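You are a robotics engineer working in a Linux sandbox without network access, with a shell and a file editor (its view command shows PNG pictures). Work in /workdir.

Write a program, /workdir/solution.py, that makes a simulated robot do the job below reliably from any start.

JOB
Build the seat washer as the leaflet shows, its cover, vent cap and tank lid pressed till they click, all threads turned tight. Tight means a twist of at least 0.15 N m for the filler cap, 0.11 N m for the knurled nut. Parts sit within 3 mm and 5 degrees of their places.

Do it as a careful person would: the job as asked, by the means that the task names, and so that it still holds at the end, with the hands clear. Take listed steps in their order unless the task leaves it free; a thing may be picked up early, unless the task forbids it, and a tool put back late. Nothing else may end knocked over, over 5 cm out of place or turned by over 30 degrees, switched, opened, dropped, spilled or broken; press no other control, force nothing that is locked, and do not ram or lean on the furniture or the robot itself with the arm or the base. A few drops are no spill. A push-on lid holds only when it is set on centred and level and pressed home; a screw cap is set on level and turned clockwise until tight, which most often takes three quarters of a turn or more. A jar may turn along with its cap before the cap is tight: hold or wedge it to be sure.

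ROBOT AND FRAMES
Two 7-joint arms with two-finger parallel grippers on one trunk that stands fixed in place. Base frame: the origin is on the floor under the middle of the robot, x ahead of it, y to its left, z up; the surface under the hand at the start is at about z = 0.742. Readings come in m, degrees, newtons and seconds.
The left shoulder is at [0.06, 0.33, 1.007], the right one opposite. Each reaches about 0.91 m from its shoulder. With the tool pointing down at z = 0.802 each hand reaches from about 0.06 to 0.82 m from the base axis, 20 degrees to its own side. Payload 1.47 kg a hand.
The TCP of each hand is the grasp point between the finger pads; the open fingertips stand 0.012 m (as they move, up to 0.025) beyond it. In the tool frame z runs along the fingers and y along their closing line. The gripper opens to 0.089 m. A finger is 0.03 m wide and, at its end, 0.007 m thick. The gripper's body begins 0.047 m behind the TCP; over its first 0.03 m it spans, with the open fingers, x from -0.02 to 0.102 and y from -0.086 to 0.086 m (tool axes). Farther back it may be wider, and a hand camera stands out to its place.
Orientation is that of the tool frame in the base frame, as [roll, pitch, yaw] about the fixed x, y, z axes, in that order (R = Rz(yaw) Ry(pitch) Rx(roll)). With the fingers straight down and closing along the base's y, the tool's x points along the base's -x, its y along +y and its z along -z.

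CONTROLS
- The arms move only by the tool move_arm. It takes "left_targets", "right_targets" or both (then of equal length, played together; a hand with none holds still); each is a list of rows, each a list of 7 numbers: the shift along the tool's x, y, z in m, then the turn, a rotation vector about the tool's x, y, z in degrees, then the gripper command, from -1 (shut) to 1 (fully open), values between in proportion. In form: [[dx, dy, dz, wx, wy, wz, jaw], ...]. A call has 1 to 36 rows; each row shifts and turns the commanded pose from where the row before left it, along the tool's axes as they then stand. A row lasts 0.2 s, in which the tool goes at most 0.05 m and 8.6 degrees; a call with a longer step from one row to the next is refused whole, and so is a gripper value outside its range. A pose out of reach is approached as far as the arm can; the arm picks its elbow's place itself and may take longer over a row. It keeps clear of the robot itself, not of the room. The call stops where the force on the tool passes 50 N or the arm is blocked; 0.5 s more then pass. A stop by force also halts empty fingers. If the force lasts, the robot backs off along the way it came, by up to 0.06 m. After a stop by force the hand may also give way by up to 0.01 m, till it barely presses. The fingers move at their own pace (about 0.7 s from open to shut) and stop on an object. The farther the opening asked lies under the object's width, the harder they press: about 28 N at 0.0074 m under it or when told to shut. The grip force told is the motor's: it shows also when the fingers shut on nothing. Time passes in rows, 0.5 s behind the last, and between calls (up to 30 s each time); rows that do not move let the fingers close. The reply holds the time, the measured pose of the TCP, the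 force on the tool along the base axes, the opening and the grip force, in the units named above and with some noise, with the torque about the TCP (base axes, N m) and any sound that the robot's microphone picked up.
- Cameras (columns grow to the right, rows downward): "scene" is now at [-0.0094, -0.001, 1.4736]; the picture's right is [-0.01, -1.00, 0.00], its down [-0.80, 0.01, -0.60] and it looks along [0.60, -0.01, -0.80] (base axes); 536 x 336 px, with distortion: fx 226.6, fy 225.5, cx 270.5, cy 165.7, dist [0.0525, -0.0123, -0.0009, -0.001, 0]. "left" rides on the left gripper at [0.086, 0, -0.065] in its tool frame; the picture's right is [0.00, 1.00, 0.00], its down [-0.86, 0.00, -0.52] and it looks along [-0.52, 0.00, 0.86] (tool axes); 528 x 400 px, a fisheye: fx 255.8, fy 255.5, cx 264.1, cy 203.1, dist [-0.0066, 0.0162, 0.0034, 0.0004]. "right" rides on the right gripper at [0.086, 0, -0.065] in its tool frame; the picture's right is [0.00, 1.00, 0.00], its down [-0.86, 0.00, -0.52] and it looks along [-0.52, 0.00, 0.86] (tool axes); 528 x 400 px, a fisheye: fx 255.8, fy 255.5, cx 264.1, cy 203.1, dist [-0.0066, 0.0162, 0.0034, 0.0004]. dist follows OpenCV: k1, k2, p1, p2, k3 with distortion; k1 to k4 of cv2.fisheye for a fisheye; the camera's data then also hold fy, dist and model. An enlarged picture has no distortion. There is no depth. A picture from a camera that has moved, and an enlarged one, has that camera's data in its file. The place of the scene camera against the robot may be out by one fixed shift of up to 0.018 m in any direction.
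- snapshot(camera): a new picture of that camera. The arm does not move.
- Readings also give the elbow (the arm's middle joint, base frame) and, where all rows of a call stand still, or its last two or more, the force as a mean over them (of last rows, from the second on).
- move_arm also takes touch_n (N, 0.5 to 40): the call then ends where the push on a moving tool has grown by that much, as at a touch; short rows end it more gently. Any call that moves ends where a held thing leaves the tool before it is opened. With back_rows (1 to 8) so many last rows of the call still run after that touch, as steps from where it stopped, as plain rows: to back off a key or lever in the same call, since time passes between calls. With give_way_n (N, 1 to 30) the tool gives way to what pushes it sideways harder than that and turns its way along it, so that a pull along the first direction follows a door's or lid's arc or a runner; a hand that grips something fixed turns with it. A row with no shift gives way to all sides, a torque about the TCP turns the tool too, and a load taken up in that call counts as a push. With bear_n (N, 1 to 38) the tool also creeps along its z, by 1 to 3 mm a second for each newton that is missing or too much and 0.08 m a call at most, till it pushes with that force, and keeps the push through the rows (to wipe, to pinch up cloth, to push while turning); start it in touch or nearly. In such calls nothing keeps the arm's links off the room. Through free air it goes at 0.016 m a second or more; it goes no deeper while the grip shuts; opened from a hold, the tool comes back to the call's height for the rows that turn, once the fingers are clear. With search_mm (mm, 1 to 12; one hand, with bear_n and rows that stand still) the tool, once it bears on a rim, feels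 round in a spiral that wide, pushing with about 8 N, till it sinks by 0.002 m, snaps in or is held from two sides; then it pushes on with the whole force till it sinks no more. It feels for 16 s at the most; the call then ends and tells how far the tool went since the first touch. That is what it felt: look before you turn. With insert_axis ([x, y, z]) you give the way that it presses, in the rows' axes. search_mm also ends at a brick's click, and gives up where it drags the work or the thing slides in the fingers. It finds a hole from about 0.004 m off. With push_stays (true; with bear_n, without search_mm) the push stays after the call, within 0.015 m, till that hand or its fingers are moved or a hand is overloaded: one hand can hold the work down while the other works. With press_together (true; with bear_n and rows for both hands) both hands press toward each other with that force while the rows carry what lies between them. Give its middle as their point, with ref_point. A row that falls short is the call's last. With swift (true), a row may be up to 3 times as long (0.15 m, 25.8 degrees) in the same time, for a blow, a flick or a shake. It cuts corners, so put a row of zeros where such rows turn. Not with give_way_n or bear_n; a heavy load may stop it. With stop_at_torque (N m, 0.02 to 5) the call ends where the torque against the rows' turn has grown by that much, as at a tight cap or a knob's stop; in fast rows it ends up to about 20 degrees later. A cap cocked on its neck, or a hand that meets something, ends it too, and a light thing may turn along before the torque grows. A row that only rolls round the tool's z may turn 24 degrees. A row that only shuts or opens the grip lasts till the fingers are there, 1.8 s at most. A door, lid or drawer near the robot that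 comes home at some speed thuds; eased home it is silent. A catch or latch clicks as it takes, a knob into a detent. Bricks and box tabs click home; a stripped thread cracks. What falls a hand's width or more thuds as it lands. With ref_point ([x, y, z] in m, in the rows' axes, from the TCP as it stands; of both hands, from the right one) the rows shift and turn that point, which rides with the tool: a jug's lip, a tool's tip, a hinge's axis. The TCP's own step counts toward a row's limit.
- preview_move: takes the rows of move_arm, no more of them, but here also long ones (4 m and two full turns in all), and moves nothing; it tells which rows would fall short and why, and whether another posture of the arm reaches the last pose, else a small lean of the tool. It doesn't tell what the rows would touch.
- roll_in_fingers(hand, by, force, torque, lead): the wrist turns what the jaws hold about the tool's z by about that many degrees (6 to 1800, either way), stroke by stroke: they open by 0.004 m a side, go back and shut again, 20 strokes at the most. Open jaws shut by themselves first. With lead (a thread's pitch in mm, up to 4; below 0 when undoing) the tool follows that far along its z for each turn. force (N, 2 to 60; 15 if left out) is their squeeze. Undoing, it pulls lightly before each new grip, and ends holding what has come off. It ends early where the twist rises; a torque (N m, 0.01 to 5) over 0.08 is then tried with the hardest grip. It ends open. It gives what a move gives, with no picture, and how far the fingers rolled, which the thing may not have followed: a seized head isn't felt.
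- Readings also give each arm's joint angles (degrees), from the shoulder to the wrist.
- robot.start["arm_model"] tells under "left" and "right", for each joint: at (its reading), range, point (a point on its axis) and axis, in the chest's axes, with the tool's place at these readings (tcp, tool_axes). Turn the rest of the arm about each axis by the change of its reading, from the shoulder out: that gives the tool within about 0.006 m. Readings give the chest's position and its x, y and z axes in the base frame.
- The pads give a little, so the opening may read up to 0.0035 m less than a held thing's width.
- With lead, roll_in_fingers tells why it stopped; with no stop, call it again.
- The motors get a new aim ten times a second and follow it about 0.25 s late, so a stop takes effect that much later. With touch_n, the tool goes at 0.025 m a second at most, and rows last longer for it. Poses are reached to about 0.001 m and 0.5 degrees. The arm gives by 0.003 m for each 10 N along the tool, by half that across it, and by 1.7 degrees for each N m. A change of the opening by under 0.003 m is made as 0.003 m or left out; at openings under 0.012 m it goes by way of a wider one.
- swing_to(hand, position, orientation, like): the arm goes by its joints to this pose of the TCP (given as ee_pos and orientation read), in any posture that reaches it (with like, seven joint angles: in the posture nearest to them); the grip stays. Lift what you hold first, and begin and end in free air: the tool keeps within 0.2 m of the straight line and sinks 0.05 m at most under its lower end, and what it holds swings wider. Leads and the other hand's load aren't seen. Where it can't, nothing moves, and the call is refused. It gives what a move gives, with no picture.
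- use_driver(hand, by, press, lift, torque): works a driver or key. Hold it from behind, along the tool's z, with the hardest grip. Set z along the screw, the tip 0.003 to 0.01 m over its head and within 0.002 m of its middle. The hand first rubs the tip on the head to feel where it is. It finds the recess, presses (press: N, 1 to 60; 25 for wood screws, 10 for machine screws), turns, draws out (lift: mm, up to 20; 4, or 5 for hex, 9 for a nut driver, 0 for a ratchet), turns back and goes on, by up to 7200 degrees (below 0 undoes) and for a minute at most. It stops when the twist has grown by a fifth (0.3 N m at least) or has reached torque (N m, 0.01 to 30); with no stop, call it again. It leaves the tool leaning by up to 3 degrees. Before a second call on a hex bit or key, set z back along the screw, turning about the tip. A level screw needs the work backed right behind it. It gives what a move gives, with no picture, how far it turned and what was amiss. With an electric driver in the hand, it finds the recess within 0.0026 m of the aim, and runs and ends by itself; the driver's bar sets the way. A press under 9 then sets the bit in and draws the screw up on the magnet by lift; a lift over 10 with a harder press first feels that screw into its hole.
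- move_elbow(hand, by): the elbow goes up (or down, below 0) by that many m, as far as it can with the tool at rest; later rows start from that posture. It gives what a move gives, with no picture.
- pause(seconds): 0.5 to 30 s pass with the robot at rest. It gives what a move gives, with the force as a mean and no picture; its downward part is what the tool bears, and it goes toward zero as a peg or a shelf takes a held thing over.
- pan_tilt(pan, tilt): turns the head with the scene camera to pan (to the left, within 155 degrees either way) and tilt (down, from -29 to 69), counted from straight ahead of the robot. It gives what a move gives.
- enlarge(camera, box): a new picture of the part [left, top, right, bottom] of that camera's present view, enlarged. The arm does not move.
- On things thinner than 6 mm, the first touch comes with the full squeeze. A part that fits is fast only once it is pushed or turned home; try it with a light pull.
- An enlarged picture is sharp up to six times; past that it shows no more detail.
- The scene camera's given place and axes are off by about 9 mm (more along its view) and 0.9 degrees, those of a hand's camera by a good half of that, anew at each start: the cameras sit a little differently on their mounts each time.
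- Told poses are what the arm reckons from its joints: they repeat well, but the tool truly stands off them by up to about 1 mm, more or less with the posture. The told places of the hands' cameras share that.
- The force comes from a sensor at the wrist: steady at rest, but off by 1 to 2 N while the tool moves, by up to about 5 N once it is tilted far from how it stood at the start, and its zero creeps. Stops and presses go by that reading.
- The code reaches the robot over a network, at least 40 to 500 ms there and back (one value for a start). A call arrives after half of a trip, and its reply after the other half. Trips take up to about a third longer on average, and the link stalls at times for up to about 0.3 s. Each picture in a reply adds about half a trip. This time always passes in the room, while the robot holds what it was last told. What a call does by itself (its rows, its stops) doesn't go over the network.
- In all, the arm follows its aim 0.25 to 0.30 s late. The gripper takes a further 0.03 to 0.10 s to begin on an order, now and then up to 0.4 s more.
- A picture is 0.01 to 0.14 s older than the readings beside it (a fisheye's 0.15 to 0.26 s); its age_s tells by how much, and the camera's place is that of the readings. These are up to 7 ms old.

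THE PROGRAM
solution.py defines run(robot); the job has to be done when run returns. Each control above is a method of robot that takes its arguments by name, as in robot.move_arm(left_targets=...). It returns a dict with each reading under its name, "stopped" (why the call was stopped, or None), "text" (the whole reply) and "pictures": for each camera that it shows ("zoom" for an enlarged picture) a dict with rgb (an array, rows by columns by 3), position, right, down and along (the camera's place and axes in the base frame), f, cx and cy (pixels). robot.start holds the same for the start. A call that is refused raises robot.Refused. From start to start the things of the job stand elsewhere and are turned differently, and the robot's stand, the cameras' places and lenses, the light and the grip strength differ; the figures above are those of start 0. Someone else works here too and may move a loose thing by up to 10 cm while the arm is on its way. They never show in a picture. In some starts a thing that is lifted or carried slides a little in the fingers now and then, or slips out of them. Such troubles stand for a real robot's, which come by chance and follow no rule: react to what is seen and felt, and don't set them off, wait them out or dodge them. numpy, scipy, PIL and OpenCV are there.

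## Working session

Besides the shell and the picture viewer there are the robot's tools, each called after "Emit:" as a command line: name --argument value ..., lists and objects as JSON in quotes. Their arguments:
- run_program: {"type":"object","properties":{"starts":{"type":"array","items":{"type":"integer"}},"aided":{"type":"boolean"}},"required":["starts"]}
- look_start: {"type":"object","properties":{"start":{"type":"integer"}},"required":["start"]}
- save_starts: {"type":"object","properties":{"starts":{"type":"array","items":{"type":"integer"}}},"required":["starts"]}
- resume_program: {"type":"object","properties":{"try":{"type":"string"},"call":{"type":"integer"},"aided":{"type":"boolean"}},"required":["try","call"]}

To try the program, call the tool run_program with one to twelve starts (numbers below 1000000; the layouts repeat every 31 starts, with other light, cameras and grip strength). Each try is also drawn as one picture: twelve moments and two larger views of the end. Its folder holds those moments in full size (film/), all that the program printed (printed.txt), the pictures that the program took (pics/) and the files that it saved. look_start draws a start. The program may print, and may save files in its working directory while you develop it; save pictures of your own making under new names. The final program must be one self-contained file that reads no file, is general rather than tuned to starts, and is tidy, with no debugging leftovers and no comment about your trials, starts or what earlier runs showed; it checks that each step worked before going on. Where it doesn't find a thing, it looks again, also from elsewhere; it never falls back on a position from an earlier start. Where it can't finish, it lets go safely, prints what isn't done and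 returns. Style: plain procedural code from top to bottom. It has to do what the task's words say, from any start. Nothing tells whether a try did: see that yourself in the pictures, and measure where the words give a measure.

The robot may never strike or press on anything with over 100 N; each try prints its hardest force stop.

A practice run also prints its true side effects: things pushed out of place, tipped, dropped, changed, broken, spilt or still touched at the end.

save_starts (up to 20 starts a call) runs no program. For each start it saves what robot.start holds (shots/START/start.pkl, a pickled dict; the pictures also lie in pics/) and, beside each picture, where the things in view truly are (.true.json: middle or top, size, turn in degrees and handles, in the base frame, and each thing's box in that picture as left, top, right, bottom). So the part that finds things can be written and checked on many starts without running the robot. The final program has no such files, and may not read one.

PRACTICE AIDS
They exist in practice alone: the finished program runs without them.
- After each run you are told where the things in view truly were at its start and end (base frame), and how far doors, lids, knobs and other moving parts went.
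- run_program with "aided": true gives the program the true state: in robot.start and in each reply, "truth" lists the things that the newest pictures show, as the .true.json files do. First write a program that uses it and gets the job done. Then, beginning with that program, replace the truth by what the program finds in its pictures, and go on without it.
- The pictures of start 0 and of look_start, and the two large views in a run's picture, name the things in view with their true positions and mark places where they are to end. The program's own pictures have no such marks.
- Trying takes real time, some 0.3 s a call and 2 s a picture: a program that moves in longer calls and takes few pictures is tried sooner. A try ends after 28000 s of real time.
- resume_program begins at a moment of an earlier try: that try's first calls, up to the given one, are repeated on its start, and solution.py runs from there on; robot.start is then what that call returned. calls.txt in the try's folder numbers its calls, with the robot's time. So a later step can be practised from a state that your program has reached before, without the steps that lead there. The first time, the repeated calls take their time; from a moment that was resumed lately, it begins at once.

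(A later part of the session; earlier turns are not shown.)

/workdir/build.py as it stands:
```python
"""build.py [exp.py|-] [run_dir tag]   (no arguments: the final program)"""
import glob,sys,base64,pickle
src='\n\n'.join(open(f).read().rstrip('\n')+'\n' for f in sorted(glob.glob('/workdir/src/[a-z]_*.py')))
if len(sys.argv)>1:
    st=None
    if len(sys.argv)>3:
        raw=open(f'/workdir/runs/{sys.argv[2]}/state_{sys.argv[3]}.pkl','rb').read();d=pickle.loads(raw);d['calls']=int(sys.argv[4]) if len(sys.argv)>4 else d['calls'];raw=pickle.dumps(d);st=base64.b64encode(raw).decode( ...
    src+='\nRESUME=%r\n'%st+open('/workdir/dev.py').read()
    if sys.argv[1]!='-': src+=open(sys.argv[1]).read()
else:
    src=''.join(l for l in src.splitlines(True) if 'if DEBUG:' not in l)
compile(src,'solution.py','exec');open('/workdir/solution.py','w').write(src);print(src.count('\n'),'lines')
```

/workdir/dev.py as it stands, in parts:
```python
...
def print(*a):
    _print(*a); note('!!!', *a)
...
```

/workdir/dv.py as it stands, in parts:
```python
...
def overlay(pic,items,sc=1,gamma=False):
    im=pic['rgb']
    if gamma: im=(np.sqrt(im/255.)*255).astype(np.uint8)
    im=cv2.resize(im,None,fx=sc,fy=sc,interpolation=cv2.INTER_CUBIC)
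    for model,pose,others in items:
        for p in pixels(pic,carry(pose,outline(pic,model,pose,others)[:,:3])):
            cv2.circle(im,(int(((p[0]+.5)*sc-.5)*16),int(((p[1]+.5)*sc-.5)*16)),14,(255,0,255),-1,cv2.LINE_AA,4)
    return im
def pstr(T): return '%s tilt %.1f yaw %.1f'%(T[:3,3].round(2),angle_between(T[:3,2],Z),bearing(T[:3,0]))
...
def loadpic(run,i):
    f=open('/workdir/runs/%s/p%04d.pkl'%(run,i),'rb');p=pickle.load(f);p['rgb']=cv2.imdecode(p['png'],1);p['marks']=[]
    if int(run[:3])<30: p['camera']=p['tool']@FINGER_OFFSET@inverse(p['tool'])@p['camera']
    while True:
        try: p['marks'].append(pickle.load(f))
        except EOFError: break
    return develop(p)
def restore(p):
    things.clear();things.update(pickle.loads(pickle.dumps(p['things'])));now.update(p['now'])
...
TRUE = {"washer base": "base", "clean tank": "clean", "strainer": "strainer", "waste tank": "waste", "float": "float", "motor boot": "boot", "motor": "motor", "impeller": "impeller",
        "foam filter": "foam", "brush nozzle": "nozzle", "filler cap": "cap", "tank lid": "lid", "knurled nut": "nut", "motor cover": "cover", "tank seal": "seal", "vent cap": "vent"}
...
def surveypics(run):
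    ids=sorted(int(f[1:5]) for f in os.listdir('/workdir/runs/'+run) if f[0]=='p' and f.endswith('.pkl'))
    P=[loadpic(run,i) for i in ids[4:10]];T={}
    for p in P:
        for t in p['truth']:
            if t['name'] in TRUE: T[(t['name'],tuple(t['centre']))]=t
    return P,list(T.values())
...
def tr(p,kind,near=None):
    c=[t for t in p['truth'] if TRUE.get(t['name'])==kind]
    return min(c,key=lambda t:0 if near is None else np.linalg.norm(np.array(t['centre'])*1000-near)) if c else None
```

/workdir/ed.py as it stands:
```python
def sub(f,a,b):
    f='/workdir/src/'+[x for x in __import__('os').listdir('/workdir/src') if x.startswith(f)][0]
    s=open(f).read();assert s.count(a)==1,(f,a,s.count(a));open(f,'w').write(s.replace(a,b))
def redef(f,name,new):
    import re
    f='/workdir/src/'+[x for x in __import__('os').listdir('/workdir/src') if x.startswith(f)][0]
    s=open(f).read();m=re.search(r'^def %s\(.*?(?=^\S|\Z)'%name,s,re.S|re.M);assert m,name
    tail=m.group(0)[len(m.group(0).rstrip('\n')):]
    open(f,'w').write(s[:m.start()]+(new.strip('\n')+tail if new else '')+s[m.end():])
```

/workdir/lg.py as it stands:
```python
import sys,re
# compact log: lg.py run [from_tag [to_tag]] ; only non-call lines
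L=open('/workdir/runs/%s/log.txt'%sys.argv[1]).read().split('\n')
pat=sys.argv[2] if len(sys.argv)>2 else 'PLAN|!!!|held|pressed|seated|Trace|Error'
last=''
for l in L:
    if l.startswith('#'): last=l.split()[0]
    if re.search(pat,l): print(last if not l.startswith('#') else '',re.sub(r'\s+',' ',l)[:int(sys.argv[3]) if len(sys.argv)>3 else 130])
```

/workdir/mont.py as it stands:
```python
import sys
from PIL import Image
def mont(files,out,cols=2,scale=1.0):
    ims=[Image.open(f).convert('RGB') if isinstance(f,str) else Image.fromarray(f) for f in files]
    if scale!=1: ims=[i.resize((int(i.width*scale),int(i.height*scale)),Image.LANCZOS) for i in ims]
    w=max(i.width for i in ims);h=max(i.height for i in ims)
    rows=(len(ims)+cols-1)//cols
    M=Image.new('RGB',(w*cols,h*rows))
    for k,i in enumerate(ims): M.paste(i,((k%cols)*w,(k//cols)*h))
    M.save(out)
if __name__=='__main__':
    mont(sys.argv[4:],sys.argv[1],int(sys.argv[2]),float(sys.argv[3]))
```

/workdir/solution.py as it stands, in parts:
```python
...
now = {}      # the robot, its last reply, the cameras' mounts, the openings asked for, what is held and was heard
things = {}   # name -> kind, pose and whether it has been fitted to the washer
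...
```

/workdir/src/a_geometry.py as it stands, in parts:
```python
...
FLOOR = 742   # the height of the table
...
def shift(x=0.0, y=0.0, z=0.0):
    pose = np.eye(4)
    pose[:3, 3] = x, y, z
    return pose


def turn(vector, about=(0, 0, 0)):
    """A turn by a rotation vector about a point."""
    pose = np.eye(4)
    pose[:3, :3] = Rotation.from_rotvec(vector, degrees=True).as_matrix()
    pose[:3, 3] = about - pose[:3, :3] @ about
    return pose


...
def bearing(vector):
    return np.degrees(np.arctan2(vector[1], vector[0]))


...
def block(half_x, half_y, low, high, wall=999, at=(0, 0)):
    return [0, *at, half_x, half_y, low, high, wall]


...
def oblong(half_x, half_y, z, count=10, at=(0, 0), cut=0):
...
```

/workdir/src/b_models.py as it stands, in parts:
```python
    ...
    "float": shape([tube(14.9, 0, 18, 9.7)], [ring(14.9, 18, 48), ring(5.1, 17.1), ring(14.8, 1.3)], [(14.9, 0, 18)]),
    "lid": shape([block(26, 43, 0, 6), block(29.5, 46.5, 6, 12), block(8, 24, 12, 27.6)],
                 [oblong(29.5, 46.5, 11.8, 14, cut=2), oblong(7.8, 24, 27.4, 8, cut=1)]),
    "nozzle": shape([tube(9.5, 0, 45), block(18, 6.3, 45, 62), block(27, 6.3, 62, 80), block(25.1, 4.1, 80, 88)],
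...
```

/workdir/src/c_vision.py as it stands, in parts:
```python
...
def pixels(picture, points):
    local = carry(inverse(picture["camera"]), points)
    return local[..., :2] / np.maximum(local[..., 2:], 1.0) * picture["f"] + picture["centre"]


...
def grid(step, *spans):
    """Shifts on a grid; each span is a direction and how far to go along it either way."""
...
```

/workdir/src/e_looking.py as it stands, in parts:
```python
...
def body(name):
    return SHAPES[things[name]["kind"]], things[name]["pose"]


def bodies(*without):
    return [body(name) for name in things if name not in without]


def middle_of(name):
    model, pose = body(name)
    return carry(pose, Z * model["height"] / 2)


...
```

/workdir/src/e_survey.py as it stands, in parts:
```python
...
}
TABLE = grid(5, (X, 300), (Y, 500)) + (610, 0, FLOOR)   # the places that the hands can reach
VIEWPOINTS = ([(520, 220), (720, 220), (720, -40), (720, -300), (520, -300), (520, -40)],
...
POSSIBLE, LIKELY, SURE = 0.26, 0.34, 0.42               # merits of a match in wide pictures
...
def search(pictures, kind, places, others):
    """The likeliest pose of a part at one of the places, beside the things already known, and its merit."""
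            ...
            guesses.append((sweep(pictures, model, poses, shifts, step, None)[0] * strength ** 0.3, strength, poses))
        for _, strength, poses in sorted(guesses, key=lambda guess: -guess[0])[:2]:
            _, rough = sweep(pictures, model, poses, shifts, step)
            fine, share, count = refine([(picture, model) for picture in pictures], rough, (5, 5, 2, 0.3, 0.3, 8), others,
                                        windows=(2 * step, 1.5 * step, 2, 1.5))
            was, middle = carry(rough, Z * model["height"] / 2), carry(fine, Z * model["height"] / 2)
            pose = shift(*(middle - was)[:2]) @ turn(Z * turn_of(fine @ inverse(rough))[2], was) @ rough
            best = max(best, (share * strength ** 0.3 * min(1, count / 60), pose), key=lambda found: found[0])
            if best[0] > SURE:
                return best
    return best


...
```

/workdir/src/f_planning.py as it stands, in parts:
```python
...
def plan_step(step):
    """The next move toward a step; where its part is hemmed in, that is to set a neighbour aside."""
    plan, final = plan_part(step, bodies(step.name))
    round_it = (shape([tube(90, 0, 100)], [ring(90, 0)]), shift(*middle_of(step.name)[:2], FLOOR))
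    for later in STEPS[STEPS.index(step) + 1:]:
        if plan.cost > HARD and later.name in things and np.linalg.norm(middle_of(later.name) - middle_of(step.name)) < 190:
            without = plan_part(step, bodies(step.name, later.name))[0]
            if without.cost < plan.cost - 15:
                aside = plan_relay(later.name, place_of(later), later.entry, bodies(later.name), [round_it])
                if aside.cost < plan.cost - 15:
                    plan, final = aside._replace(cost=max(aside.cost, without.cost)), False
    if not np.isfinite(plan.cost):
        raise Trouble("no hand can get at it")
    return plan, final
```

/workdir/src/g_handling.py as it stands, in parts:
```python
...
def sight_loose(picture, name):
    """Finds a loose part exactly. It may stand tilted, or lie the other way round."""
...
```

View /workdir/v.png

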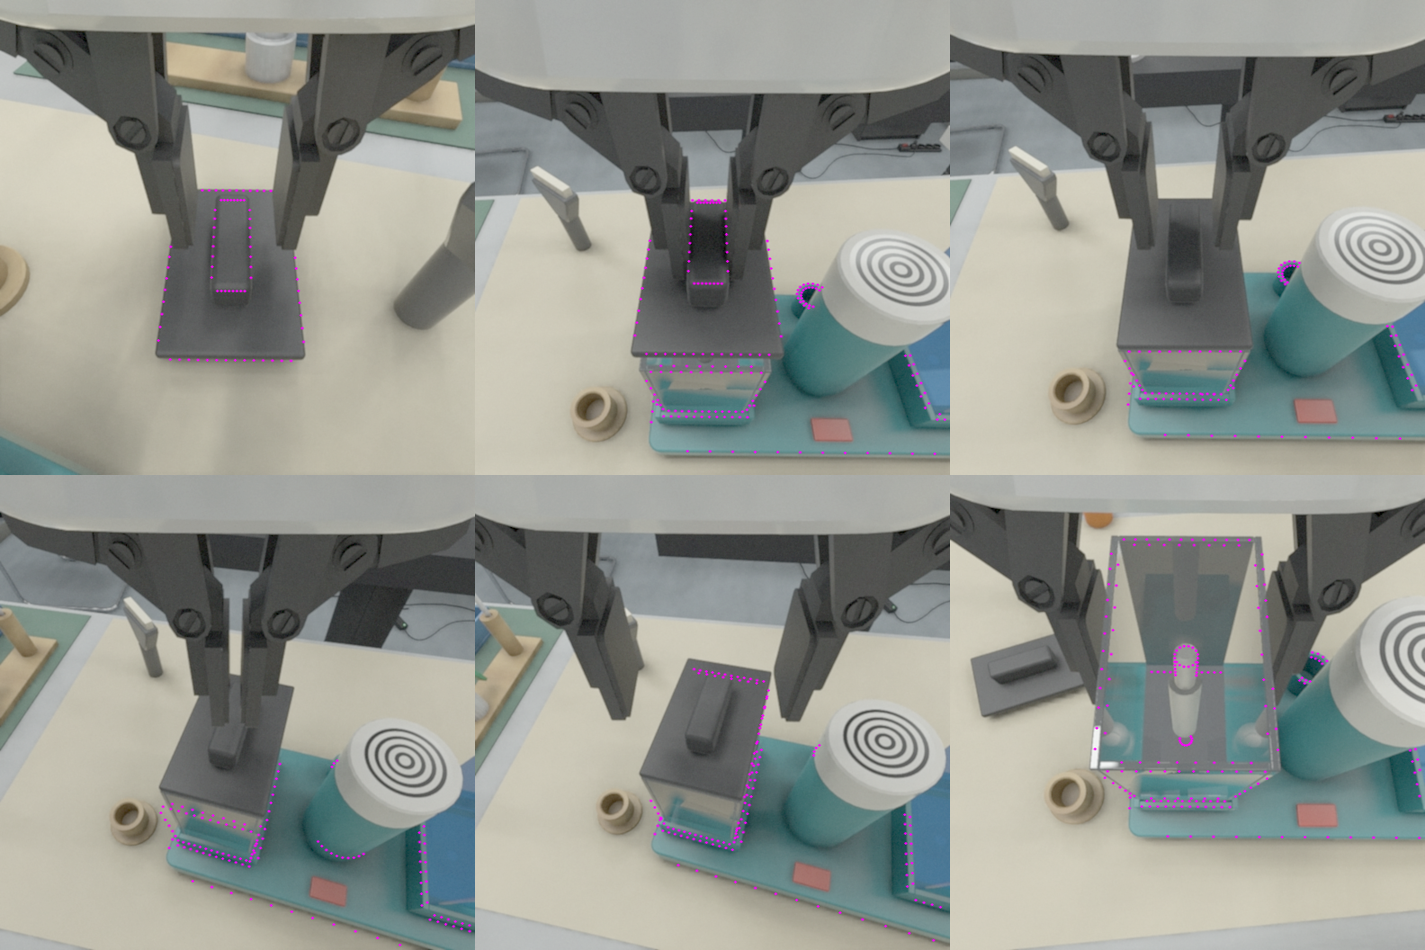

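```bash
cd /workdir; python3 - <<'E'
from ed import *
sub('b_m','''[block(26, 43, 0, 6), block(29.5, 46.5, 6, 12), block(8, 24, 12, 27.6)],
                 [oblong(29.5, 46.5, 11.8, 14, cut=2), oblong(7.8, 24, 27.4, 8, cut=1)]''','''[block(26, 43, 0, 6), block(29, 46, 6.5, 11.6), block(7.8, 23.8, 11, 27.4)],
                 [oblong(28.9, 45.9, 11.5, 12, cut=2), oblong(29, 46, 6.6, 12, cut=2), oblong(7.7, 23.7, 27.3, 8, cut=1)]''')
E
cat t8.py; cat > t11.py <<'E'
exec(open('/workdir/dv.py').read())
for run,i in (('028_start9',254),('028_start9',261),('028_start3',296),('028_start3',302)):
    p=loadpic(run,i)
    for flip in (0,1):
        restore(p);print(run,i,pstr(things['cover']['pose']),things['cover']['pose'][:3,2],tr(p,'cover')['yaw'])
        if flip: things['cover']['pose']=things['cover']['pose']@shift(z=97)@turn(X*180)
        try: sight_loose(p,'cover')
        except Trouble as e: print(e)
        print('  ->',bearing(things['cover']['pose'][:3,2]).round(),middle_of('cover'),tr(p,'cover')['centre'])
E
python3 t11.py
```

```text
exec(open('dv.py').read())
S=[int(a) for a in sys.argv[1:]] or range(12)
_search=search
def search(P,k,*a):
    m,pose=_search(P,k,*a);M[k]=min(M.get(k,1),m);return m,pose
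for s in S:
    P,T=surveypics('026_start%d'%s);t0=time.time()
    P=[develop(dict(p,rgb=p['rgb'][:436])) for p in P];it=iter(P+P)
    overview=lambda *a:next(it)
    things.clear();out=[];M={};survey()
    for n,th in things.items():
            k=th['kind'];pose=th['pose']
            c=[t for t in T if TRUE[t['name']]==k]
            e=''
            if c:
                t=min(c,key=lambda t:np.linalg.norm(np.array(t['centre'])*1000-middle_of(n)));d=np.linalg.norm(np.array(t['centre'][:2])*1000-middle_of(n)[:2])
                if d>6:e+=' D%.0f'%d
                if k in('base','clean','waste','lid','nozzle'):
                    a=wrap(bearing(pose[:3,0])-t['yaw']) if k=='base' else wrap(2*(bearing(pose[:3,0])-t['yaw']))/2
                    if abs(a)>3.5:e+=' A%.0f'%a
                if k=='cover' and t['tilt']>45 and abs(wrap(bearing(pose[:3,2])-t['yaw']))>4:e+=' ax%.0f/%.0f'%(bearing(pose[:3,2]),t['yaw'])
            if e or M[k]<.43:out.append('%s:%.2f%s'%(k[:5],M[k],e))
    t1=time.time();mv=[keep_track(p) for p in P[2:4]]
    print(s,'%.0fs'%(t1-t0),len(things),' '.join(out),mv,'%.0fs'%(time.time()-t1),flush=True)
    pickle.dump((things,now['area']),open('/tmp/found%d.pkl'%s,'wb'))
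028_start9 254 [566.24 -19.06 770.7 ] tilt 89.6 yaw 165.4 [-0.97  0.25  0.01] -15.0
it lies the other way round
  -> -15.0 [522.31  -8.77 770.77] [0.524, -0.009, 0.771]
028_start9 254 [566.24 -19.06 770.7 ] tilt 89.6 yaw 165.4 [-0.97  0.25  0.01] -15.0
  -> -15.0 [522.3   -8.75 770.81] [0.524, -0.009, 0.771]
028_start9 261 [472.83   4.72 770.34] tilt 90.3 yaw 164.9 [ 0.97 -0.26 -0.  ] -15.0
  -> -15.0 [522.22  -7.51 771.67] [0.524, -0.009, 0.771]
028_start9 261 [472.83   4.72 770.34] tilt 90.3 yaw 164.9 [ 0.97 -0.26 -0.  ] -15.0
it lies the other way round
  -> -15.0 [522.31  -7.54 771.76] [0.524, -0.009, 0.771]
028_start3 296 [437.83 -86.65 771.  ] tilt 90.0 yaw -12.4 [ 0.98 -0.22  0.  ] 166.0
it lies the other way round
  -> 166.0 [485.92 -96.85 770.6 ] [0.49, -0.098, 0.771]
028_start3 296 [437.83 -86.65 771.  ] tilt 90.0 yaw -12.4 [ 0.98 -0.22  0.  ] 166.0
  -> 166.0 [490.19 -97.71 772.23] [0.49, -0.098, 0.771]
028_start3 302 [ 539.9  -109.66  770.49] tilt 89.7 yaw 165.8 [-0.97  0.24  0.01] 166.0
  -> 166.0 [489.16 -97.34 771.73] [0.49, -0.098, 0.771]
028_start3 302 [ 539.9  -109.66  770.49] tilt 89.7 yaw 165.8 [-0.97  0.24  0.01] 166.0
it lies the other way round
  -> 166.0 [489.15 -97.33 771.7 ] [0.49, -0.098, 0.771]
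```

```bash
cd /workdir; (python3 t8.py 0 1 2 3 4 5 > /tmp/a.txt 2>&1 & python3 t8.py 6 7 8 9 10 11 > /tmp/b.txt 2>&1; wait); cat /tmp/a.txt /tmp/b.txt; python3 build.py -
```

```text
0 28s 18  [False, False] 0s
1 28s 18 cap:0.37 [False, False] 1s
2 32s 18 foam:0.42 motor:0.41 [False, False] 1s
3 31s 18  [False, False] 1s
4 26s 18  [False, False] 1s
5 26s 18 nozzl:0.43 D305 A-86 [False, False] 1s
6 29s 18 cover:0.66 ax-91/179 [False, False] 1s
7 40s 18 cover:0.35 [False, False] 1s
8 31s 18 stand:0.30 [False, False] 1s
9 30s 18 base:0.42 [False, False] 1s
10 25s 18  [False, False] 0s
11 29s 18  [False, False] 0s
1704 lines
```

```bash
cd /workdir; cat > t15.py <<'E'
exec(open('/workdir/dv.py').read())
ims=[]
for s,n in ((5,'nozzle'),(6,'cover')):
    P,T=surveypics('026_start%d'%s);th,area=pickle.load(open('/tmp/found%d.pkl'%s,'rb'));things.update(th);print(pstr(things[n]['pose']),[t for t in T if TRUE[t['name']]==n])
    c=middle_of(n);P=sorted(P,key=lambda p:np.linalg.norm(pixels(p,c)-(264,230)))[:3]
    for p in P:
        u=pixels(p,c).astype(int);im=overlay(p,[(*body(n),bodies(n))],2,True);im=np.pad(im,((300,300),(300,300),(0,0)));ims.append(im[2*u[1]+130:2*u[1]+470,2*u[0]+130:2*u[0]+470])
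mont(ims,'v.png',6,.7)
E
python3 t15.py
```

```text
[ 911.88 -298.53  742.  ] tilt 0.0 yaw -2.8 [{'name': 'brush nozzle', 'centre': [0.75, -0.04, 0.786], 'size': [0.054, 0.02, 0.088], 'yaw': 83.0, 'tilt': 0, 'foot_top_z': [0.742, 0.83]}]
[483.97  58.47 770.9 ] tilt 90.0 yaw -91.0 [{'name': 'motor cover', 'centre': [0.484, 0.007, 0.771], 'size': [0.058, 0.058, 0.104], 'yaw': 179.0, 'tilt': 90, 'foot_top_z': [0.731, 0.811]}]
```

View /workdir/v.png

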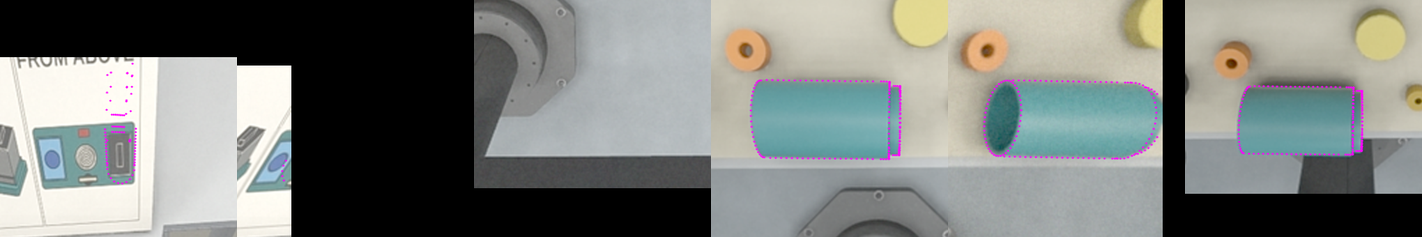

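```bash
cd /workdir; python3 - <<'E'
from ed import *
sub('e_s','TABLE = grid(5, (X, 300), (Y, 500)) + (610, 0, FLOOR)','TABLE = grid(5, (X, 240), (Y, 500)) + (625, 0, FLOOR)')
sub('e_s','''            if best[0] > SURE:
                return best
''','''        if best[0] > SURE + 0.06 * max(2 - batch, 0):
            break
''')
sub('f_p','''    if not np.isfinite(plan.cost):
''','''    if not np.isfinite(plan.cost):
        now["lost"] = step.name
''')
E
(python3 t8.py 0 1 2 3 4 5 > /tmp/a.txt 2>&1 & python3 t8.py 6 7 8 9 10 11 > /tmp/b.txt 2>&1; wait); cat /tmp/a.txt /tmp/b.txt; python3 build.py -
```

```text
0 35s 18  [False, False] 0s
1 32s 18 cap:0.37 [False, False] 1s
2 37s 18 foam:0.42 motor:0.41 [False, False] 1s
3 37s 18  [False, False] 1s
4 35s 18  [False, False] 1s
5 36s 18  [False, False] 1s
6 35s 18 cover:0.66 ax-91/179 [False, False] 1s
7 41s 18 cover:0.35 [False, False] 1s
8 68s 18 stand:0.30 cover:0.24 D7 ax93/88 [False, False] 1s
9 45s 18 base:0.42 [False, False] 1s
10 31s 17  [False, False] 0s
11 32s 18  [False, False] 0s
1705 lines
```

Emit:
run_program --starts '[1,2,4,5,6,7,8,9]' --aided true

```text
start 1: the program ran to its end; ended at 1283 s after 607 calls; force stops 0; side effects: none; picture: runs/034_start1/film.png
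truly, at the start (base frame, m): washer base middle [0.703, -0.045, 0.766], turned -93.0 degrees; tank seal middle [0.696, -0.26, 0.746], turned -46.0 degrees; tank seal middle [0.673, 0.212, 0.746], turned -150.0 degrees; clean tank middle [0.774, 0.243, 0.799], turned -34.0 degrees; strainer middle [0.492, 0.095, 0.753], turned -175.0 degrees; waste tank middle [0.794, -0.286, 0.79], turned -12.0 degrees; float middle [0.543, -0.001, 0.751], turned 13.0 degrees; motor boot middle [0.6, 0.252, 0.76], turned -29.0 degrees; motor middle [0.522, 0.21, 0.782], turned -3.0 degrees; impeller middle [0.555, 0.132, 0.748], turned 80.0 degrees; foam filter middle [0.461, -0.373, 0.751], turned 125.0 degrees; brush nozzle middle [0.642, -0.233, 0.786], turned -100.0 degrees; filler cap middle [0.743, 0.143, 0.754], turned -9.0 degrees; tank lid middle [0.655, -0.342, 0.756], turned -114.0 degrees; knurled nut middle [0.586, 0.05, 0.748], turned -87.0 degrees; motor cover middle [0.506, -0.13, 0.771], turned -52.0 degrees
truly, at the end (base frame, m): washer base middle [0.703, -0.045, 0.766], turned -93.0 degrees; tank seal middle [0.707, 0.049, 0.77], turned 144.0 degrees; tank seal middle [0.699, -0.138, 0.77], turned -89.0 degrees; clean tank middle [0.707, 0.049, 0.832], turned -92.0 degrees; strainer middle [0.707, 0.049, 0.885], turned -160.0 degrees; waste tank middle [0.699, -0.139, 0.823], turned 88.0 degrees; float middle [0.7, -0.139, 0.85], turned 56.0 degrees; motor boot middle [0.704, -0.045, 0.784], turned -109.0 degrees; motor middle [0.704, -0.045, 0.811], turned 45.0 degrees; impeller middle [0.705, -0.045, 0.834], turned 117.0 degrees; foam filter middle [0.703, -0.044, 0.871], turned -156.0 degrees; brush nozzle middle [0.642, -0.233, 0.786], turned -100.0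 degrees; filler cap middle [0.707, 0.049, 0.889], turned -19.0 degrees; tank lid middle [0.699, -0.139, 0.878], turned -92.0 degrees; knurled nut middle [0.704, -0.045, 0.846], turned -33.0 degrees; motor cover middle [0.703, -0.045, 0.818], turned -150.0 degrees
cap: it isn't where it was
waste: it slipped out of the fingers
nozzle: the fingers missed it
nozzle: the fingers missed it
nozzle: the fingers missed it
nozzle: the fingers missed it
nozzle: the fingers missed it
nozzle: the fingers missed it
nozzle: the fingers missed it
Giving up: the nozzle can't be fitted.
Not done: nozzle

start 2: the program ran to its end; ended at 1201 s after 528 calls; force stops 0; side effects: none; picture: runs/034_start2/film.png
truly, at the start (base frame, m): washer base middle [0.645, -0.09, 0.766], turned -90.0 degrees; tank seal middle [0.753, -0.149, 0.746], turned -122.0 degrees; tank seal middle [0.507, 0.052, 0.746], turned -47.0 degrees; clean tank middle [0.757, 0.236, 0.799], turned 122.0 degrees; strainer middle [0.443, 0.19, 0.753], turned -23.0 degrees; waste tank middle [0.671, -0.373, 0.79], turned 179.0 degrees; float middle [0.451, -0.39, 0.751], turned -82.0 degrees; motor boot middle [0.59, 0.094, 0.76], turned 91.0 degrees; motor middle [0.552, 0.179, 0.782], turned -123.0 degrees; impeller middle [0.768, -0.014, 0.748], turned 71.0 degrees; foam filter middle [0.512, -0.019, 0.751], turned 7.0 degrees; brush nozzle middle [0.528, -0.121, 0.786], turned -141.0 degrees; filler cap middle [0.7, 0.095, 0.754], turned -113.0 degrees; tank lid middle [0.551, -0.292, 0.756], turned -58.0 degrees; knurled nut middle [0.405, -0.227, 0.748], turned -130.0 degrees; motor cover middle [0.776, -0.292, 0.771], turned 54.0 degrees
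truly, at the end (base frame, m): washer base middle [0.646, -0.09, 0.766], turned -90.0 degrees; tank seal middle [0.645, -0.184, 0.77], turned -71.0 degrees; clean tank middle [0.645, 0.004, 0.832], turned 91.0 degrees; strainer middle [0.646, 0.005, 0.885], turned -37.0 degrees; waste tank middle [0.646, -0.184, 0.823], turned 90.0 degrees; float middle [0.646, -0.184, 0.85], turned -52.0 degrees; motor boot middle [0.646, -0.09, 0.784], turned 0.0 degrees; motor middle [0.646, -0.09, 0.811], turned -121.0 degrees; impeller middle [0.646, -0.09, 0.834], turned 89.0 degrees; foam filter middle [0.646, -0.089, 0.871], turned -27.0 degrees; brush nozzle middle [0.594, -0.089, 0.81], turned -90.0 degrees; filler cap middle [0.645, 0.004, 0.889], turned -79.0 degrees; tank lid middle [0.646, -0.184, 0.88], turned -90.0 degrees; knurled nut middle [0.646, -0.09, 0.846], turned -168.0 degrees; motor cover middle [0.646, -0.09, 0.818], turned -158.0 degrees; vent cap middle [0.646, -0.09, 0.874], turned -107.0 degrees
boot: it doesn't sit right
The seat washer is built.

start 4: the program ran to its end; ended at 1189 s after 540 calls; force stops 0; side effects: none; picture: runs/034_start4/film.png
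truly, at the start (base frame, m): washer base middle [0.645, -0.04, 0.766], turned -90.0 degrees; tank seal middle [0.755, 0.019, 0.746], turned 50.0 degrees; tank seal middle [0.721, 0.158, 0.746], turned -119.0 degrees; clean tank middle [0.478, 0.302, 0.799], turned -112.0 degrees; strainer middle [0.661, 0.133, 0.753], turned -41.0 degrees; waste tank middle [0.778, -0.291, 0.79], turned -111.0 degrees; float middle [0.59, -0.225, 0.751], turned 144.0 degrees; motor boot middle [0.57, 0.191, 0.76], turned -127.0 degrees; motor middle [0.541, 0.041, 0.782], turned -100.0 degrees; impeller middle [0.478, 0.038, 0.748], turned 166.0 degrees; foam filter middle [0.512, -0.076, 0.751], turned 139.0 degrees; brush nozzle middle [0.757, -0.136, 0.786], turned -107.0 degrees; filler cap middle [0.726, 0.239, 0.754], turned 103.0 degrees; tank lid middle [0.599, -0.305, 0.756], turned -107.0 degrees; knurled nut middle [0.459, 0.16, 0.748], turned -23.0 degrees; motor cover middle [0.477, -0.172, 0.771], turned -165.0 degrees
truly, at the end (base frame, m): washer base middle [0.645, -0.04, 0.766], turned -90.0 degrees; tank seal middle [0.645, 0.054, 0.77], turned 67.0 degrees; tank seal middle [0.645, -0.133, 0.77], turned 143.0 degrees; clean tank middle [0.646, 0.054, 0.832], turned -89.0 degrees; strainer middle [0.646, 0.054, 0.885], turned -56.0 degrees; waste tank middle [0.646, -0.133, 0.823], turned -90.0 degrees; float middle [0.646, -0.133, 0.85], turned -66.0 degrees; motor boot middle [0.645, -0.039, 0.784], turned 165.0 degrees; motor middle [0.645, -0.039, 0.811], turned -34.0 degrees; impeller middle [0.645, -0.039, 0.834], turned -172.0 degrees; foam filter middle [0.645, -0.04, 0.871], turned -177.0 degrees; brush nozzle middle [0.593, -0.04, 0.81], turned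 -90.0 degrees; filler cap middle [0.646, 0.054, 0.889], turned 121.0 degrees; tank lid middle [0.646, -0.133, 0.878], turned -90.0 degrees; knurled nut middle [0.645, -0.039, 0.846], turned -25.0 degrees; motor cover middle [0.645, -0.04, 0.818], turned -75.0 degrees
boot: it isn't where it was
boot: it doesn't sit right
The seat washer is built.

start 5: the program ran to its end; ended at 1180 s after 550 calls; force stops 0; side effects: none; picture: runs/034_start5/film.png
truly, at the start (base frame, m): washer base middle [0.688, -0.182, 0.766], turned -4.0 degrees; tank seal middle [0.549, 0.045, 0.746], turned 57.0 degrees; tank seal middle [0.665, 0.199, 0.746], turned 1.0 degrees; clean tank middle [0.618, 0.049, 0.799], turned -4.0 degrees; strainer middle [0.695, 0.012, 0.753], turned -21.0 degrees; waste tank middle [0.809, -0.367, 0.79], turned -177.0 degrees; float middle [0.48, -0.353, 0.751], turned -175.0 degrees; motor boot middle [0.518, 0.121, 0.76], turned 157.0 degrees; motor middle [0.495, 0.007, 0.782], turned -174.0 degrees; impeller middle [0.488, -0.061, 0.748], turned -146.0 degrees; foam filter middle [0.486, -0.142, 0.751], turned -69.0 degrees; brush nozzle middle [0.75, -0.04, 0.786], turned 83.0 degrees; filler cap middle [0.759, 0.098, 0.754], turned -156.0 degrees; tank lid middle [0.664, -0.385, 0.756], turned 11.0 degrees; knurled nut middle [0.754, 0.16, 0.748], turned -29.0 degrees; motor cover middle [0.536, -0.412, 0.771], turned -7.0 degrees
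truly, at the end (base frame, m): washer base middle [0.688, -0.182, 0.766], turned -4.0 degrees; tank seal middle [0.782, -0.188, 0.77], turned 34.0 degrees; tank seal middle [0.595, -0.177, 0.77], turned 12.0 degrees; clean tank middle [0.594, -0.177, 0.832], turned -3.0 degrees; waste tank middle [0.783, -0.188, 0.823], turned 177.0 degrees; float middle [0.783, -0.188, 0.85], turned -178.0 degrees; motor boot middle [0.689, -0.182, 0.784], turned 8.0 degrees; motor middle [0.689, -0.182, 0.811], turned 142.0 degrees; impeller middle [0.689, -0.183, 0.834], turned 154.0 degrees; foam filter middle [0.689, -0.182, 0.871], turned -90.0 degrees; brush nozzle middle [0.75, -0.04, 0.786], turned 83.0 degrees; filler cap middle [0.594, -0.177, 0.889], turned 176.0 degrees; tank lid middle [0.666, -0.39, 0.756], turned 10.0 degrees; knurled nut middle [0.689, -0.182, 0.846], turned -58.0 degrees; motor cover middle [0.688, -0.182, 0.818], turned -172.0 degrees; vent cap middle [0.688, -0.182, 0.874], turned 154.0 degrees
boot: it isn't where it was
lid: the fingers missed it
lid: the fingers missed it
lid: the fingers missed it
lid: the fingers missed it
lid: the fingers missed it
lid: the fingers missed it
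lid: the fingers missed it
Giving up: the lid can't be fitted.
Not done: lid, nozzle

start 6: the program ran to its end; ended at 445 s after 264 calls; force stops 0; side effects: none; picture: runs/034_start6/film.png
truly, at the start (base frame, m): washer base middle [0.678, 0.074, 0.766], turned -92.0 degrees; tank seal middle [0.505, 0.205, 0.746], turned -68.0 degrees; tank seal middle [0.621, 0.274, 0.746], turned -178.0 degrees; clean tank middle [0.706, 0.325, 0.799], turned 60.0 degrees; strainer middle [0.545, 0.256, 0.753], turned -97.0 degrees; waste tank middle [0.821, -0.208, 0.79], turned 93.0 degrees; float middle [0.535, 0.07, 0.751], turned -8.0 degrees; motor boot middle [0.507, 0.138, 0.76], turned 111.0 degrees; motor middle [0.517, 0.32, 0.782], turned 86.0 degrees; impeller middle [0.541, 0.384, 0.748], turned -103.0 degrees; foam filter middle [0.56, -0.063, 0.751], turned 176.0 degrees; brush nozzle middle [0.811, -0.087, 0.786], turned -179.0 degrees; filler cap middle [0.802, 0.234, 0.754], turned -9.0 degrees; tank lid middle [0.667, -0.18, 0.756], turned 167.0 degrees; knurled nut middle [0.493, -0.1, 0.748], turned 122.0 degrees; motor cover middle [0.484, 0.007, 0.771], turned 179.0 degrees
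truly, at the end (base frame, m): washer base middle [0.678, 0.074, 0.766], turned -92.0 degrees; tank seal middle [0.681, 0.168, 0.77], turned -16.0 degrees; tank seal middle [0.674, -0.021, 0.77], turned 30.0 degrees; clean tank middle [0.706, 0.325, 0.799], turned 60.0 degrees; strainer middle [0.545, 0.256, 0.753], turned -97.0 degrees; waste tank middle [0.821, -0.208, 0.79], turned 93.0 degrees; float middle [0.535, 0.07, 0.751], turned -8.0 degrees; motor boot middle [0.681, 0.074, 0.797], turned 147.0 degrees; motor middle [0.517, 0.32, 0.782], turned 86.0 degrees; impeller middle [0.541, 0.384, 0.748], turned -103.0 degrees; foam filter middle [0.56, -0.063, 0.751], turned 176.0 degrees; brush nozzle middle [0.811, -0.087, 0.786], turned -179.0 degrees; filler cap middle [0.802, 0.234, 0.754], turned -9.0 degrees; tank lid middle [0.667, -0.18, 0.756], turned 167.0 degrees; knurled nut middle [0.493, -0.1, 0.748], turned 122.0 degrees; motor cover middle [0.484, 0.007, 0.771], turned 179.0 degrees
boot: it slipped out of the fingers
boot: it is nowhere to be seen
boot: it is nowhere to be seen
boot: it is nowhere to be seen
boot: it is nowhere to be seen
boot: it is nowhere to be seen
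boot: it is nowhere to be seen
Giving up: the boot can't be fitted.
Not done: boot, motor, impeller, nut, cover, foam, vent, clean, strainer, cap, waste, float, lid, nozzle

start 7: the program ran to its end; ended at 1136 s after 526 calls; force stops 0; side effects: none; picture: runs/034_start7/film.png
truly, at the start (base frame, m): washer base middle [0.713, -0.087, 0.766], turned -92.0 degrees; tank seal middle [0.458, 0.179, 0.746], turned -38.0 degrees; tank seal middle [0.491, -0.047, 0.746], turned -127.0 degrees; clean tank middle [0.732, 0.108, 0.799], turned -97.0 degrees; strainer middle [0.531, 0.167, 0.753], turned 82.0 degrees; waste tank middle [0.805, -0.365, 0.79], turned 87.0 degrees; float middle [0.673, -0.286, 0.751], turned -151.0 degrees; motor boot middle [0.569, -0.072, 0.76], turned -132.0 degrees; motor middle [0.59, 0.161, 0.782], turned -19.0 degrees; impeller middle [0.496, -0.234, 0.748], turned -105.0 degrees; foam filter middle [0.574, -0.216, 0.751], turned -10.0 degrees; brush nozzle middle [0.812, -0.28, 0.786], turned -109.0 degrees; filler cap middle [0.824, 0.096, 0.754], turned 78.0 degrees; tank lid middle [0.668, -0.373, 0.756], turned -87.0 degrees; knurled nut middle [0.505, -0.134, 0.748], turned 2.0 degrees; motor cover middle [0.551, 0.029, 0.771], turned 25.0 degrees
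truly, at the end (base frame, m): washer base middle [0.713, -0.087, 0.766], turned -92.0 degrees; tank seal middle [0.709, -0.181, 0.77], turned -40.0 degrees; tank seal middle [0.717, 0.006, 0.77], turned -112.0 degrees; clean tank middle [0.717, 0.007, 0.832], turned -92.0 degrees; strainer middle [0.717, 0.007, 0.885], turned 20.0 degrees; waste tank middle [0.71, -0.182, 0.823], turned 88.0 degrees; float middle [0.711, -0.182, 0.85], turned -20.0 degrees; motor boot middle [0.714, -0.087, 0.784], turned -93.0 degrees; motor middle [0.713, -0.087, 0.811], turned -12.0 degrees; impeller middle [0.714, -0.087, 0.834], turned -81.0 degrees; foam filter middle [0.713, -0.087, 0.871], turned 2.0 degrees; brush nozzle middle [0.661, -0.085, 0.81], turned -92.0 degrees; filler cap middle [0.717, 0.007, 0.889], turned 79.0 degrees; tank lid middle [0.71, -0.182, 0.878], turned -93.0 degrees; knurled nut middle [0.713, -0.087, 0.846], turned -6.0 degrees; motor cover middle [0.713, -0.087, 0.818], turned 177.0 degrees
foam: it slipped out of the fingers
lid: it slipped out of the fingers
The seat washer is built.

start 8: the program ran to its end; ended at 1309 s after 620 calls; force stops 0; side effects: none; picture: runs/034_start8/film.png
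truly, at the start (base frame, m): washer base middle [0.612, -0.136, 0.766], turned -88.0 degrees; tank seal middle [0.434, -0.034, 0.746], turned 165.0 degrees; tank seal middle [0.424, 0.171, 0.746], turned -108.0 degrees; clean tank middle [0.669, 0.136, 0.799], turned 91.0 degrees; strainer middle [0.444, 0.054, 0.753], turned -62.0 degrees; waste tank middle [0.711, -0.4, 0.79], turned 79.0 degrees; float middle [0.725, -0.156, 0.751], turned 115.0 degrees; motor boot middle [0.494, -0.213, 0.76], turned -100.0 degrees; motor middle [0.49, 0.133, 0.782], turned 23.0 degrees; impeller middle [0.496, -0.131, 0.748], turned -95.0 degrees; foam filter middle [0.413, -0.245, 0.751], turned 15.0 degrees; brush nozzle middle [0.645, -0.335, 0.791], turned 0.0 degrees; filler cap middle [0.663, 0.044, 0.754], turned -96.0 degrees; tank lid middle [0.554, -0.416, 0.756], turned 100.0 degrees; knurled nut middle [0.464, -0.322, 0.748], turned -179.0 degrees; motor cover middle [0.365, 0.022, 0.771], turned 88.0 degrees
truly, at the end (base frame, m): washer base middle [0.612, -0.136, 0.766], turned -88.0 degrees; tank seal middle [0.616, -0.23, 0.77], turned 160.0 degrees; tank seal middle [0.609, -0.043, 0.77], turned -152.0 degrees; clean tank middle [0.609, -0.043, 0.832], turned 93.0 degrees; strainer middle [0.609, -0.042, 0.885], turned -71.0 degrees; waste tank middle [0.616, -0.231, 0.823], turned 92.0 degrees; float middle [0.616, -0.232, 0.85], turned 160.0 degrees; motor boot middle [0.613, -0.136, 0.784], turned -109.0 degrees; motor middle [0.613, -0.136, 0.811], turned 11.0 degrees; impeller middle [0.613, -0.136, 0.834], turned -107.0 degrees; foam filter middle [0.612, -0.137, 0.871], turned 18.0 degrees; brush nozzle middle [0.561, -0.139, 0.81], turned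 92.0 degrees; filler cap middle [0.609, -0.043, 0.889], turned -60.0 degrees; tank lid middle [0.616, -0.231, 0.88], turned 92.0 degrees; knurled nut middle [0.613, -0.136, 0.846], turned -172.0 degrees; motor cover middle [0.612, -0.136, 0.818], turned -163.0 degrees
cover: it lies the other way round
nozzle: it isn't in its place
nozzle: the fingers missed it
nozzle: the fingers missed it
nozzle: it isn't where it was
nozzle: the fingers missed it
nozzle: it isn't where it was
nozzle: the fingers missed it
Giving up: the nozzle can't be fitted.
Not done: nozzle

start 9: the program ran to its end; ended at 1214 s after 566 calls; force stops 0; side effects: none; picture: runs/034_start9/film.png
truly, at the start (base frame, m): washer base middle [0.683, 0.057, 0.766], turned -89.0 degrees; tank seal middle [0.763, 0.334, 0.746], turned -25.0 degrees; tank seal middle [0.469, 0.214, 0.746], turned -154.0 degrees; clean tank middle [0.678, 0.329, 0.799], turned -83.0 degrees; strainer middle [0.796, 0.204, 0.753], turned 27.0 degrees; waste tank middle [0.74, -0.205, 0.79], turned 180.0 degrees; float middle [0.494, -0.133, 0.751], turned 13.0 degrees; motor boot middle [0.491, 0.083, 0.76], turned 174.0 degrees; motor middle [0.589, 0.343, 0.782], turned -83.0 degrees; impeller middle [0.816, 0.012, 0.748], turned 99.0 degrees; foam filter middle [0.57, -0.124, 0.751], turned -106.0 degrees; brush nozzle middle [0.807, -0.129, 0.786], turned -67.0 degrees; filler cap middle [0.659, 0.248, 0.754], turned 44.0 degrees; tank lid middle [0.645, -0.261, 0.756], turned 12.0 degrees; knurled nut middle [0.571, 0.177, 0.748], turned 34.0 degrees; motor cover middle [0.524, -0.009, 0.771], turned -15.0 degrees
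truly, at the end (base frame, m): washer base middle [0.683, 0.057, 0.766], turned -89.0 degrees; tank seal middle [0.686, -0.038, 0.77], turned -148.0 degrees; clean tank middle [0.681, 0.151, 0.832], turned -88.0 degrees; strainer middle [0.681, 0.151, 0.885], turned 30.0 degrees; waste tank middle [0.685, -0.037, 0.823], turned 91.0 degrees; float middle [0.685, -0.037, 0.85], turned 71.0 degrees; motor boot middle [0.684, 0.057, 0.784], turned -142.0 degrees; motor middle [0.684, 0.057, 0.811], turned -65.0 degrees; foam filter middle [0.683, 0.057, 0.871], turned -152.0 degrees; brush nozzle middle [0.807, -0.129, 0.786], turned -67.0 degrees; filler cap middle [0.681, 0.151, 0.889], turned -40.0 degrees; tank lid middle [0.668, -0.037, 0.882], turned -89.0 degrees; knurled nut middle [0.684, 0.056, 0.846], turned 3.0 degrees; motor cover middle [0.683, 0.057, 0.818], turned -134.0 degrees; vent cap middle [0.683, 0.057, 0.874], turned -129.0 degrees; dip tube middle [0.55, -0.35, 0.814], turned -90.0 degrees
first seal: it isn't where it was
foam: it slipped out of the fingers
lid: it doesn't click
lid: it doesn't sit right
lid: it doesn't sit right
lid: it doesn't sit right
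lid: it doesn't click
lid: it doesn't click
lid: it doesn't sit right
Giving up: the lid can't be fitted.
Not done: lid, nozzle
```

```bash
cd /workdir
cat > ctx.py <<'E'
import sys,re
# ctx.py run pattern before after [nth] [width]
L=open('/workdir/runs/%s/log.txt'%sys.argv[1]).read().split('\n')
k=[i for i,l in enumerate(L) if re.search(sys.argv[2],l)][int(sys.argv[5]) if len(sys.argv)>5 else 0]
for l in L[max(k-int(sys.argv[3]),0):k+int(sys.argv[4])+1]:
    l=re.sub(r'\s+',' ',l);l=re.sub(r"J\[.*?\]|Tz \S+|'insert_axis': \[.*?\]|move_ | \((right|left) hand\)","",l).replace("'","").replace('[ ','[');print(l[:int(sys.argv[6]) if len(sys.argv)>6 else 150])
E
for s in 1:waste 7:foam 7:lid 9:foam 6:boot; do echo "== $s"; python3 ctx.py 034_start${s%:*} "${s#*:}: it slipped" 5 0; python3 lg.py 034_start${s%:*} "search ${s#*:}" | tail -n +2 | head -2; done
```

```text
== 1:waste
 sight waste 0.88 d[1.61 0.73 -0.74] r[0.21 0.49 0.03] [792.35 -286.11 741.26] tilt 0.5 yaw 168.2
 true-minus-mine waste [1.2 0.3 0.7] true [0.794, -0.286, 0.79] tilt 0 yaw -12.0
#465 1019s R 10 {touch_n: 5} [789.7, -283.7, 839.7] F [0.5, -0.7, -0.6]  g 23.2 0.1  
#466 1021s R 5 [789.7, -283.6, 839.6] F [0.4, -0.2, -0.6]  g 8.8 28.0 
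#467 1022s R 4 [789.9, -283.8, 869.9] F [0.2, -0.5, -0.5]  g 0.0 20.6 stopped in row 4: the held thing left the tool 
!!! waste: it slipped out of the fingers
#472  search waste 1 0.75 [ 789.45 -286.13 742. ] tilt 0.0 yaw 172.6
== 7:foam
 sight foam 0.94 d[0.75 0.31 0.62] r[-0.03 0.27 -0.01] [573.27 -215.98 742.62] tilt 0.3 yaw -0.0
 true-minus-mine foam [0.7 -0. -0.6] true [0.574, -0.216, 0.751] tilt 0 yaw -10.0
#256 563s R 6 {touch_n: 5} [572.6, -216.4, 776.5] F [0.6, 0.4, 0.4]  g 56.8 0.1 
#257 566s R 5 [572.5, -216.4, 776.1] F [0.2, 0.6, 0.3]  g 42.0 2.1 stopped in row 5: the held thing left the tool 
#258 567s R 5 [571.6, -216.8, 805.3] F [0.3, 0.4, 0.1]  g 38.7 0.0 stopped in row 4: the held thing left the tool 
!!! foam: it slipped out of the fingers
#262  search foam 1 0.75 [ 572.03 -216.83 742. ] tilt 0.0 yaw 0.1
== 7:lid
 true-minus-mine lid [1.1 0.2 0.9] true [0.668, -0.373, 0.756] tilt 0 yaw -87.0
#472 1034s R 7 {touch_n: 5} [666.6, -373.0, 780.5] F [1.0, 0.4, 0.9]  g 30.8 0.1 
#473 1036s R 5 [666.6, -372.9, 780.4] F [0.9, 0.4, 1.0]  g 16.0 20.7 
#474 1037s R 4 [666.6, -372.5, 810.2] F [0.9, 0.0, 0.6]  g 16.0 20.8 
#475 1039s R 11 [681.7, -306.5, 938.8] F [0.5, -0.5, 0.6]  g 7.5 0.0  stopped in row 5: the held thing left the tool {heard: thud}
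!!! lid: it slipped out of the fingers
#479  search lid 1 0.80 [ 666.8 -371.69 742. ] tilt 0.0 yaw 92.1
== 9:foam
 sight foam 0.91 d[-1.16 -0.9 1.15] r[-0.14 0.33 -0.01] [568.84 -124.13 743.15] tilt 0.4 yaw -0.0
 true-minus-mine foam [1.1 0.1 -1.1] true [0.57, -0.124, 0.751] tilt 0 yaw -106.0
#285 617s L 6 {touch_n: 5} [568.8, -124.8, 777.7] F [-0.4, -0.1, 0.2]  g 56.8 0.0 
#286 619s L 5 [568.9, -124.9, 778.4] F [-0.5, 0.1, 1.8]  g 39.6 2.1 
#287 621s L 5 [568.2, -125.2, 807.9] F [-0.7, 0.1, 0.0]  g 38.8 0.1 stopped in row 5: the held thing left the tool 
!!! foam: it slipped out of the fingers
#292  search foam 1 0.84 [ 570.6 -124.55 742. ] tilt 0.0 yaw -0.0
== 6:boot
 true-minus-mine boot [0.2 -0.6 0.1] true [0.507, 0.138, 0.76] tilt 0 yaw 111.0
#72 145s L 6 {touch_n: 5} [506.6, 138.7, 791.9] F [0.3, 0.0, 0.1]  g 56.4 0.1 
#73 148s L 5 [507.1, 138.5, 793.2] F [-0.2, 0.2, 2.7]  g 33.6 8.7 
#74 149s L 5 [506.8, 138.4, 822.2] F [0.1, 0.2, -0.6]  g 33.6 8.3 
#75 152s L 11 [678.0, 74.9, 849.3] F [0.3, -0.1, -0.1]  g 30.4 0.0  stopped in row 11: the held thing left the tool 
!!! boot: it slipped out of the fingers
#80  search boot 1 0.00 
#84  search boot 2 0.00 
```

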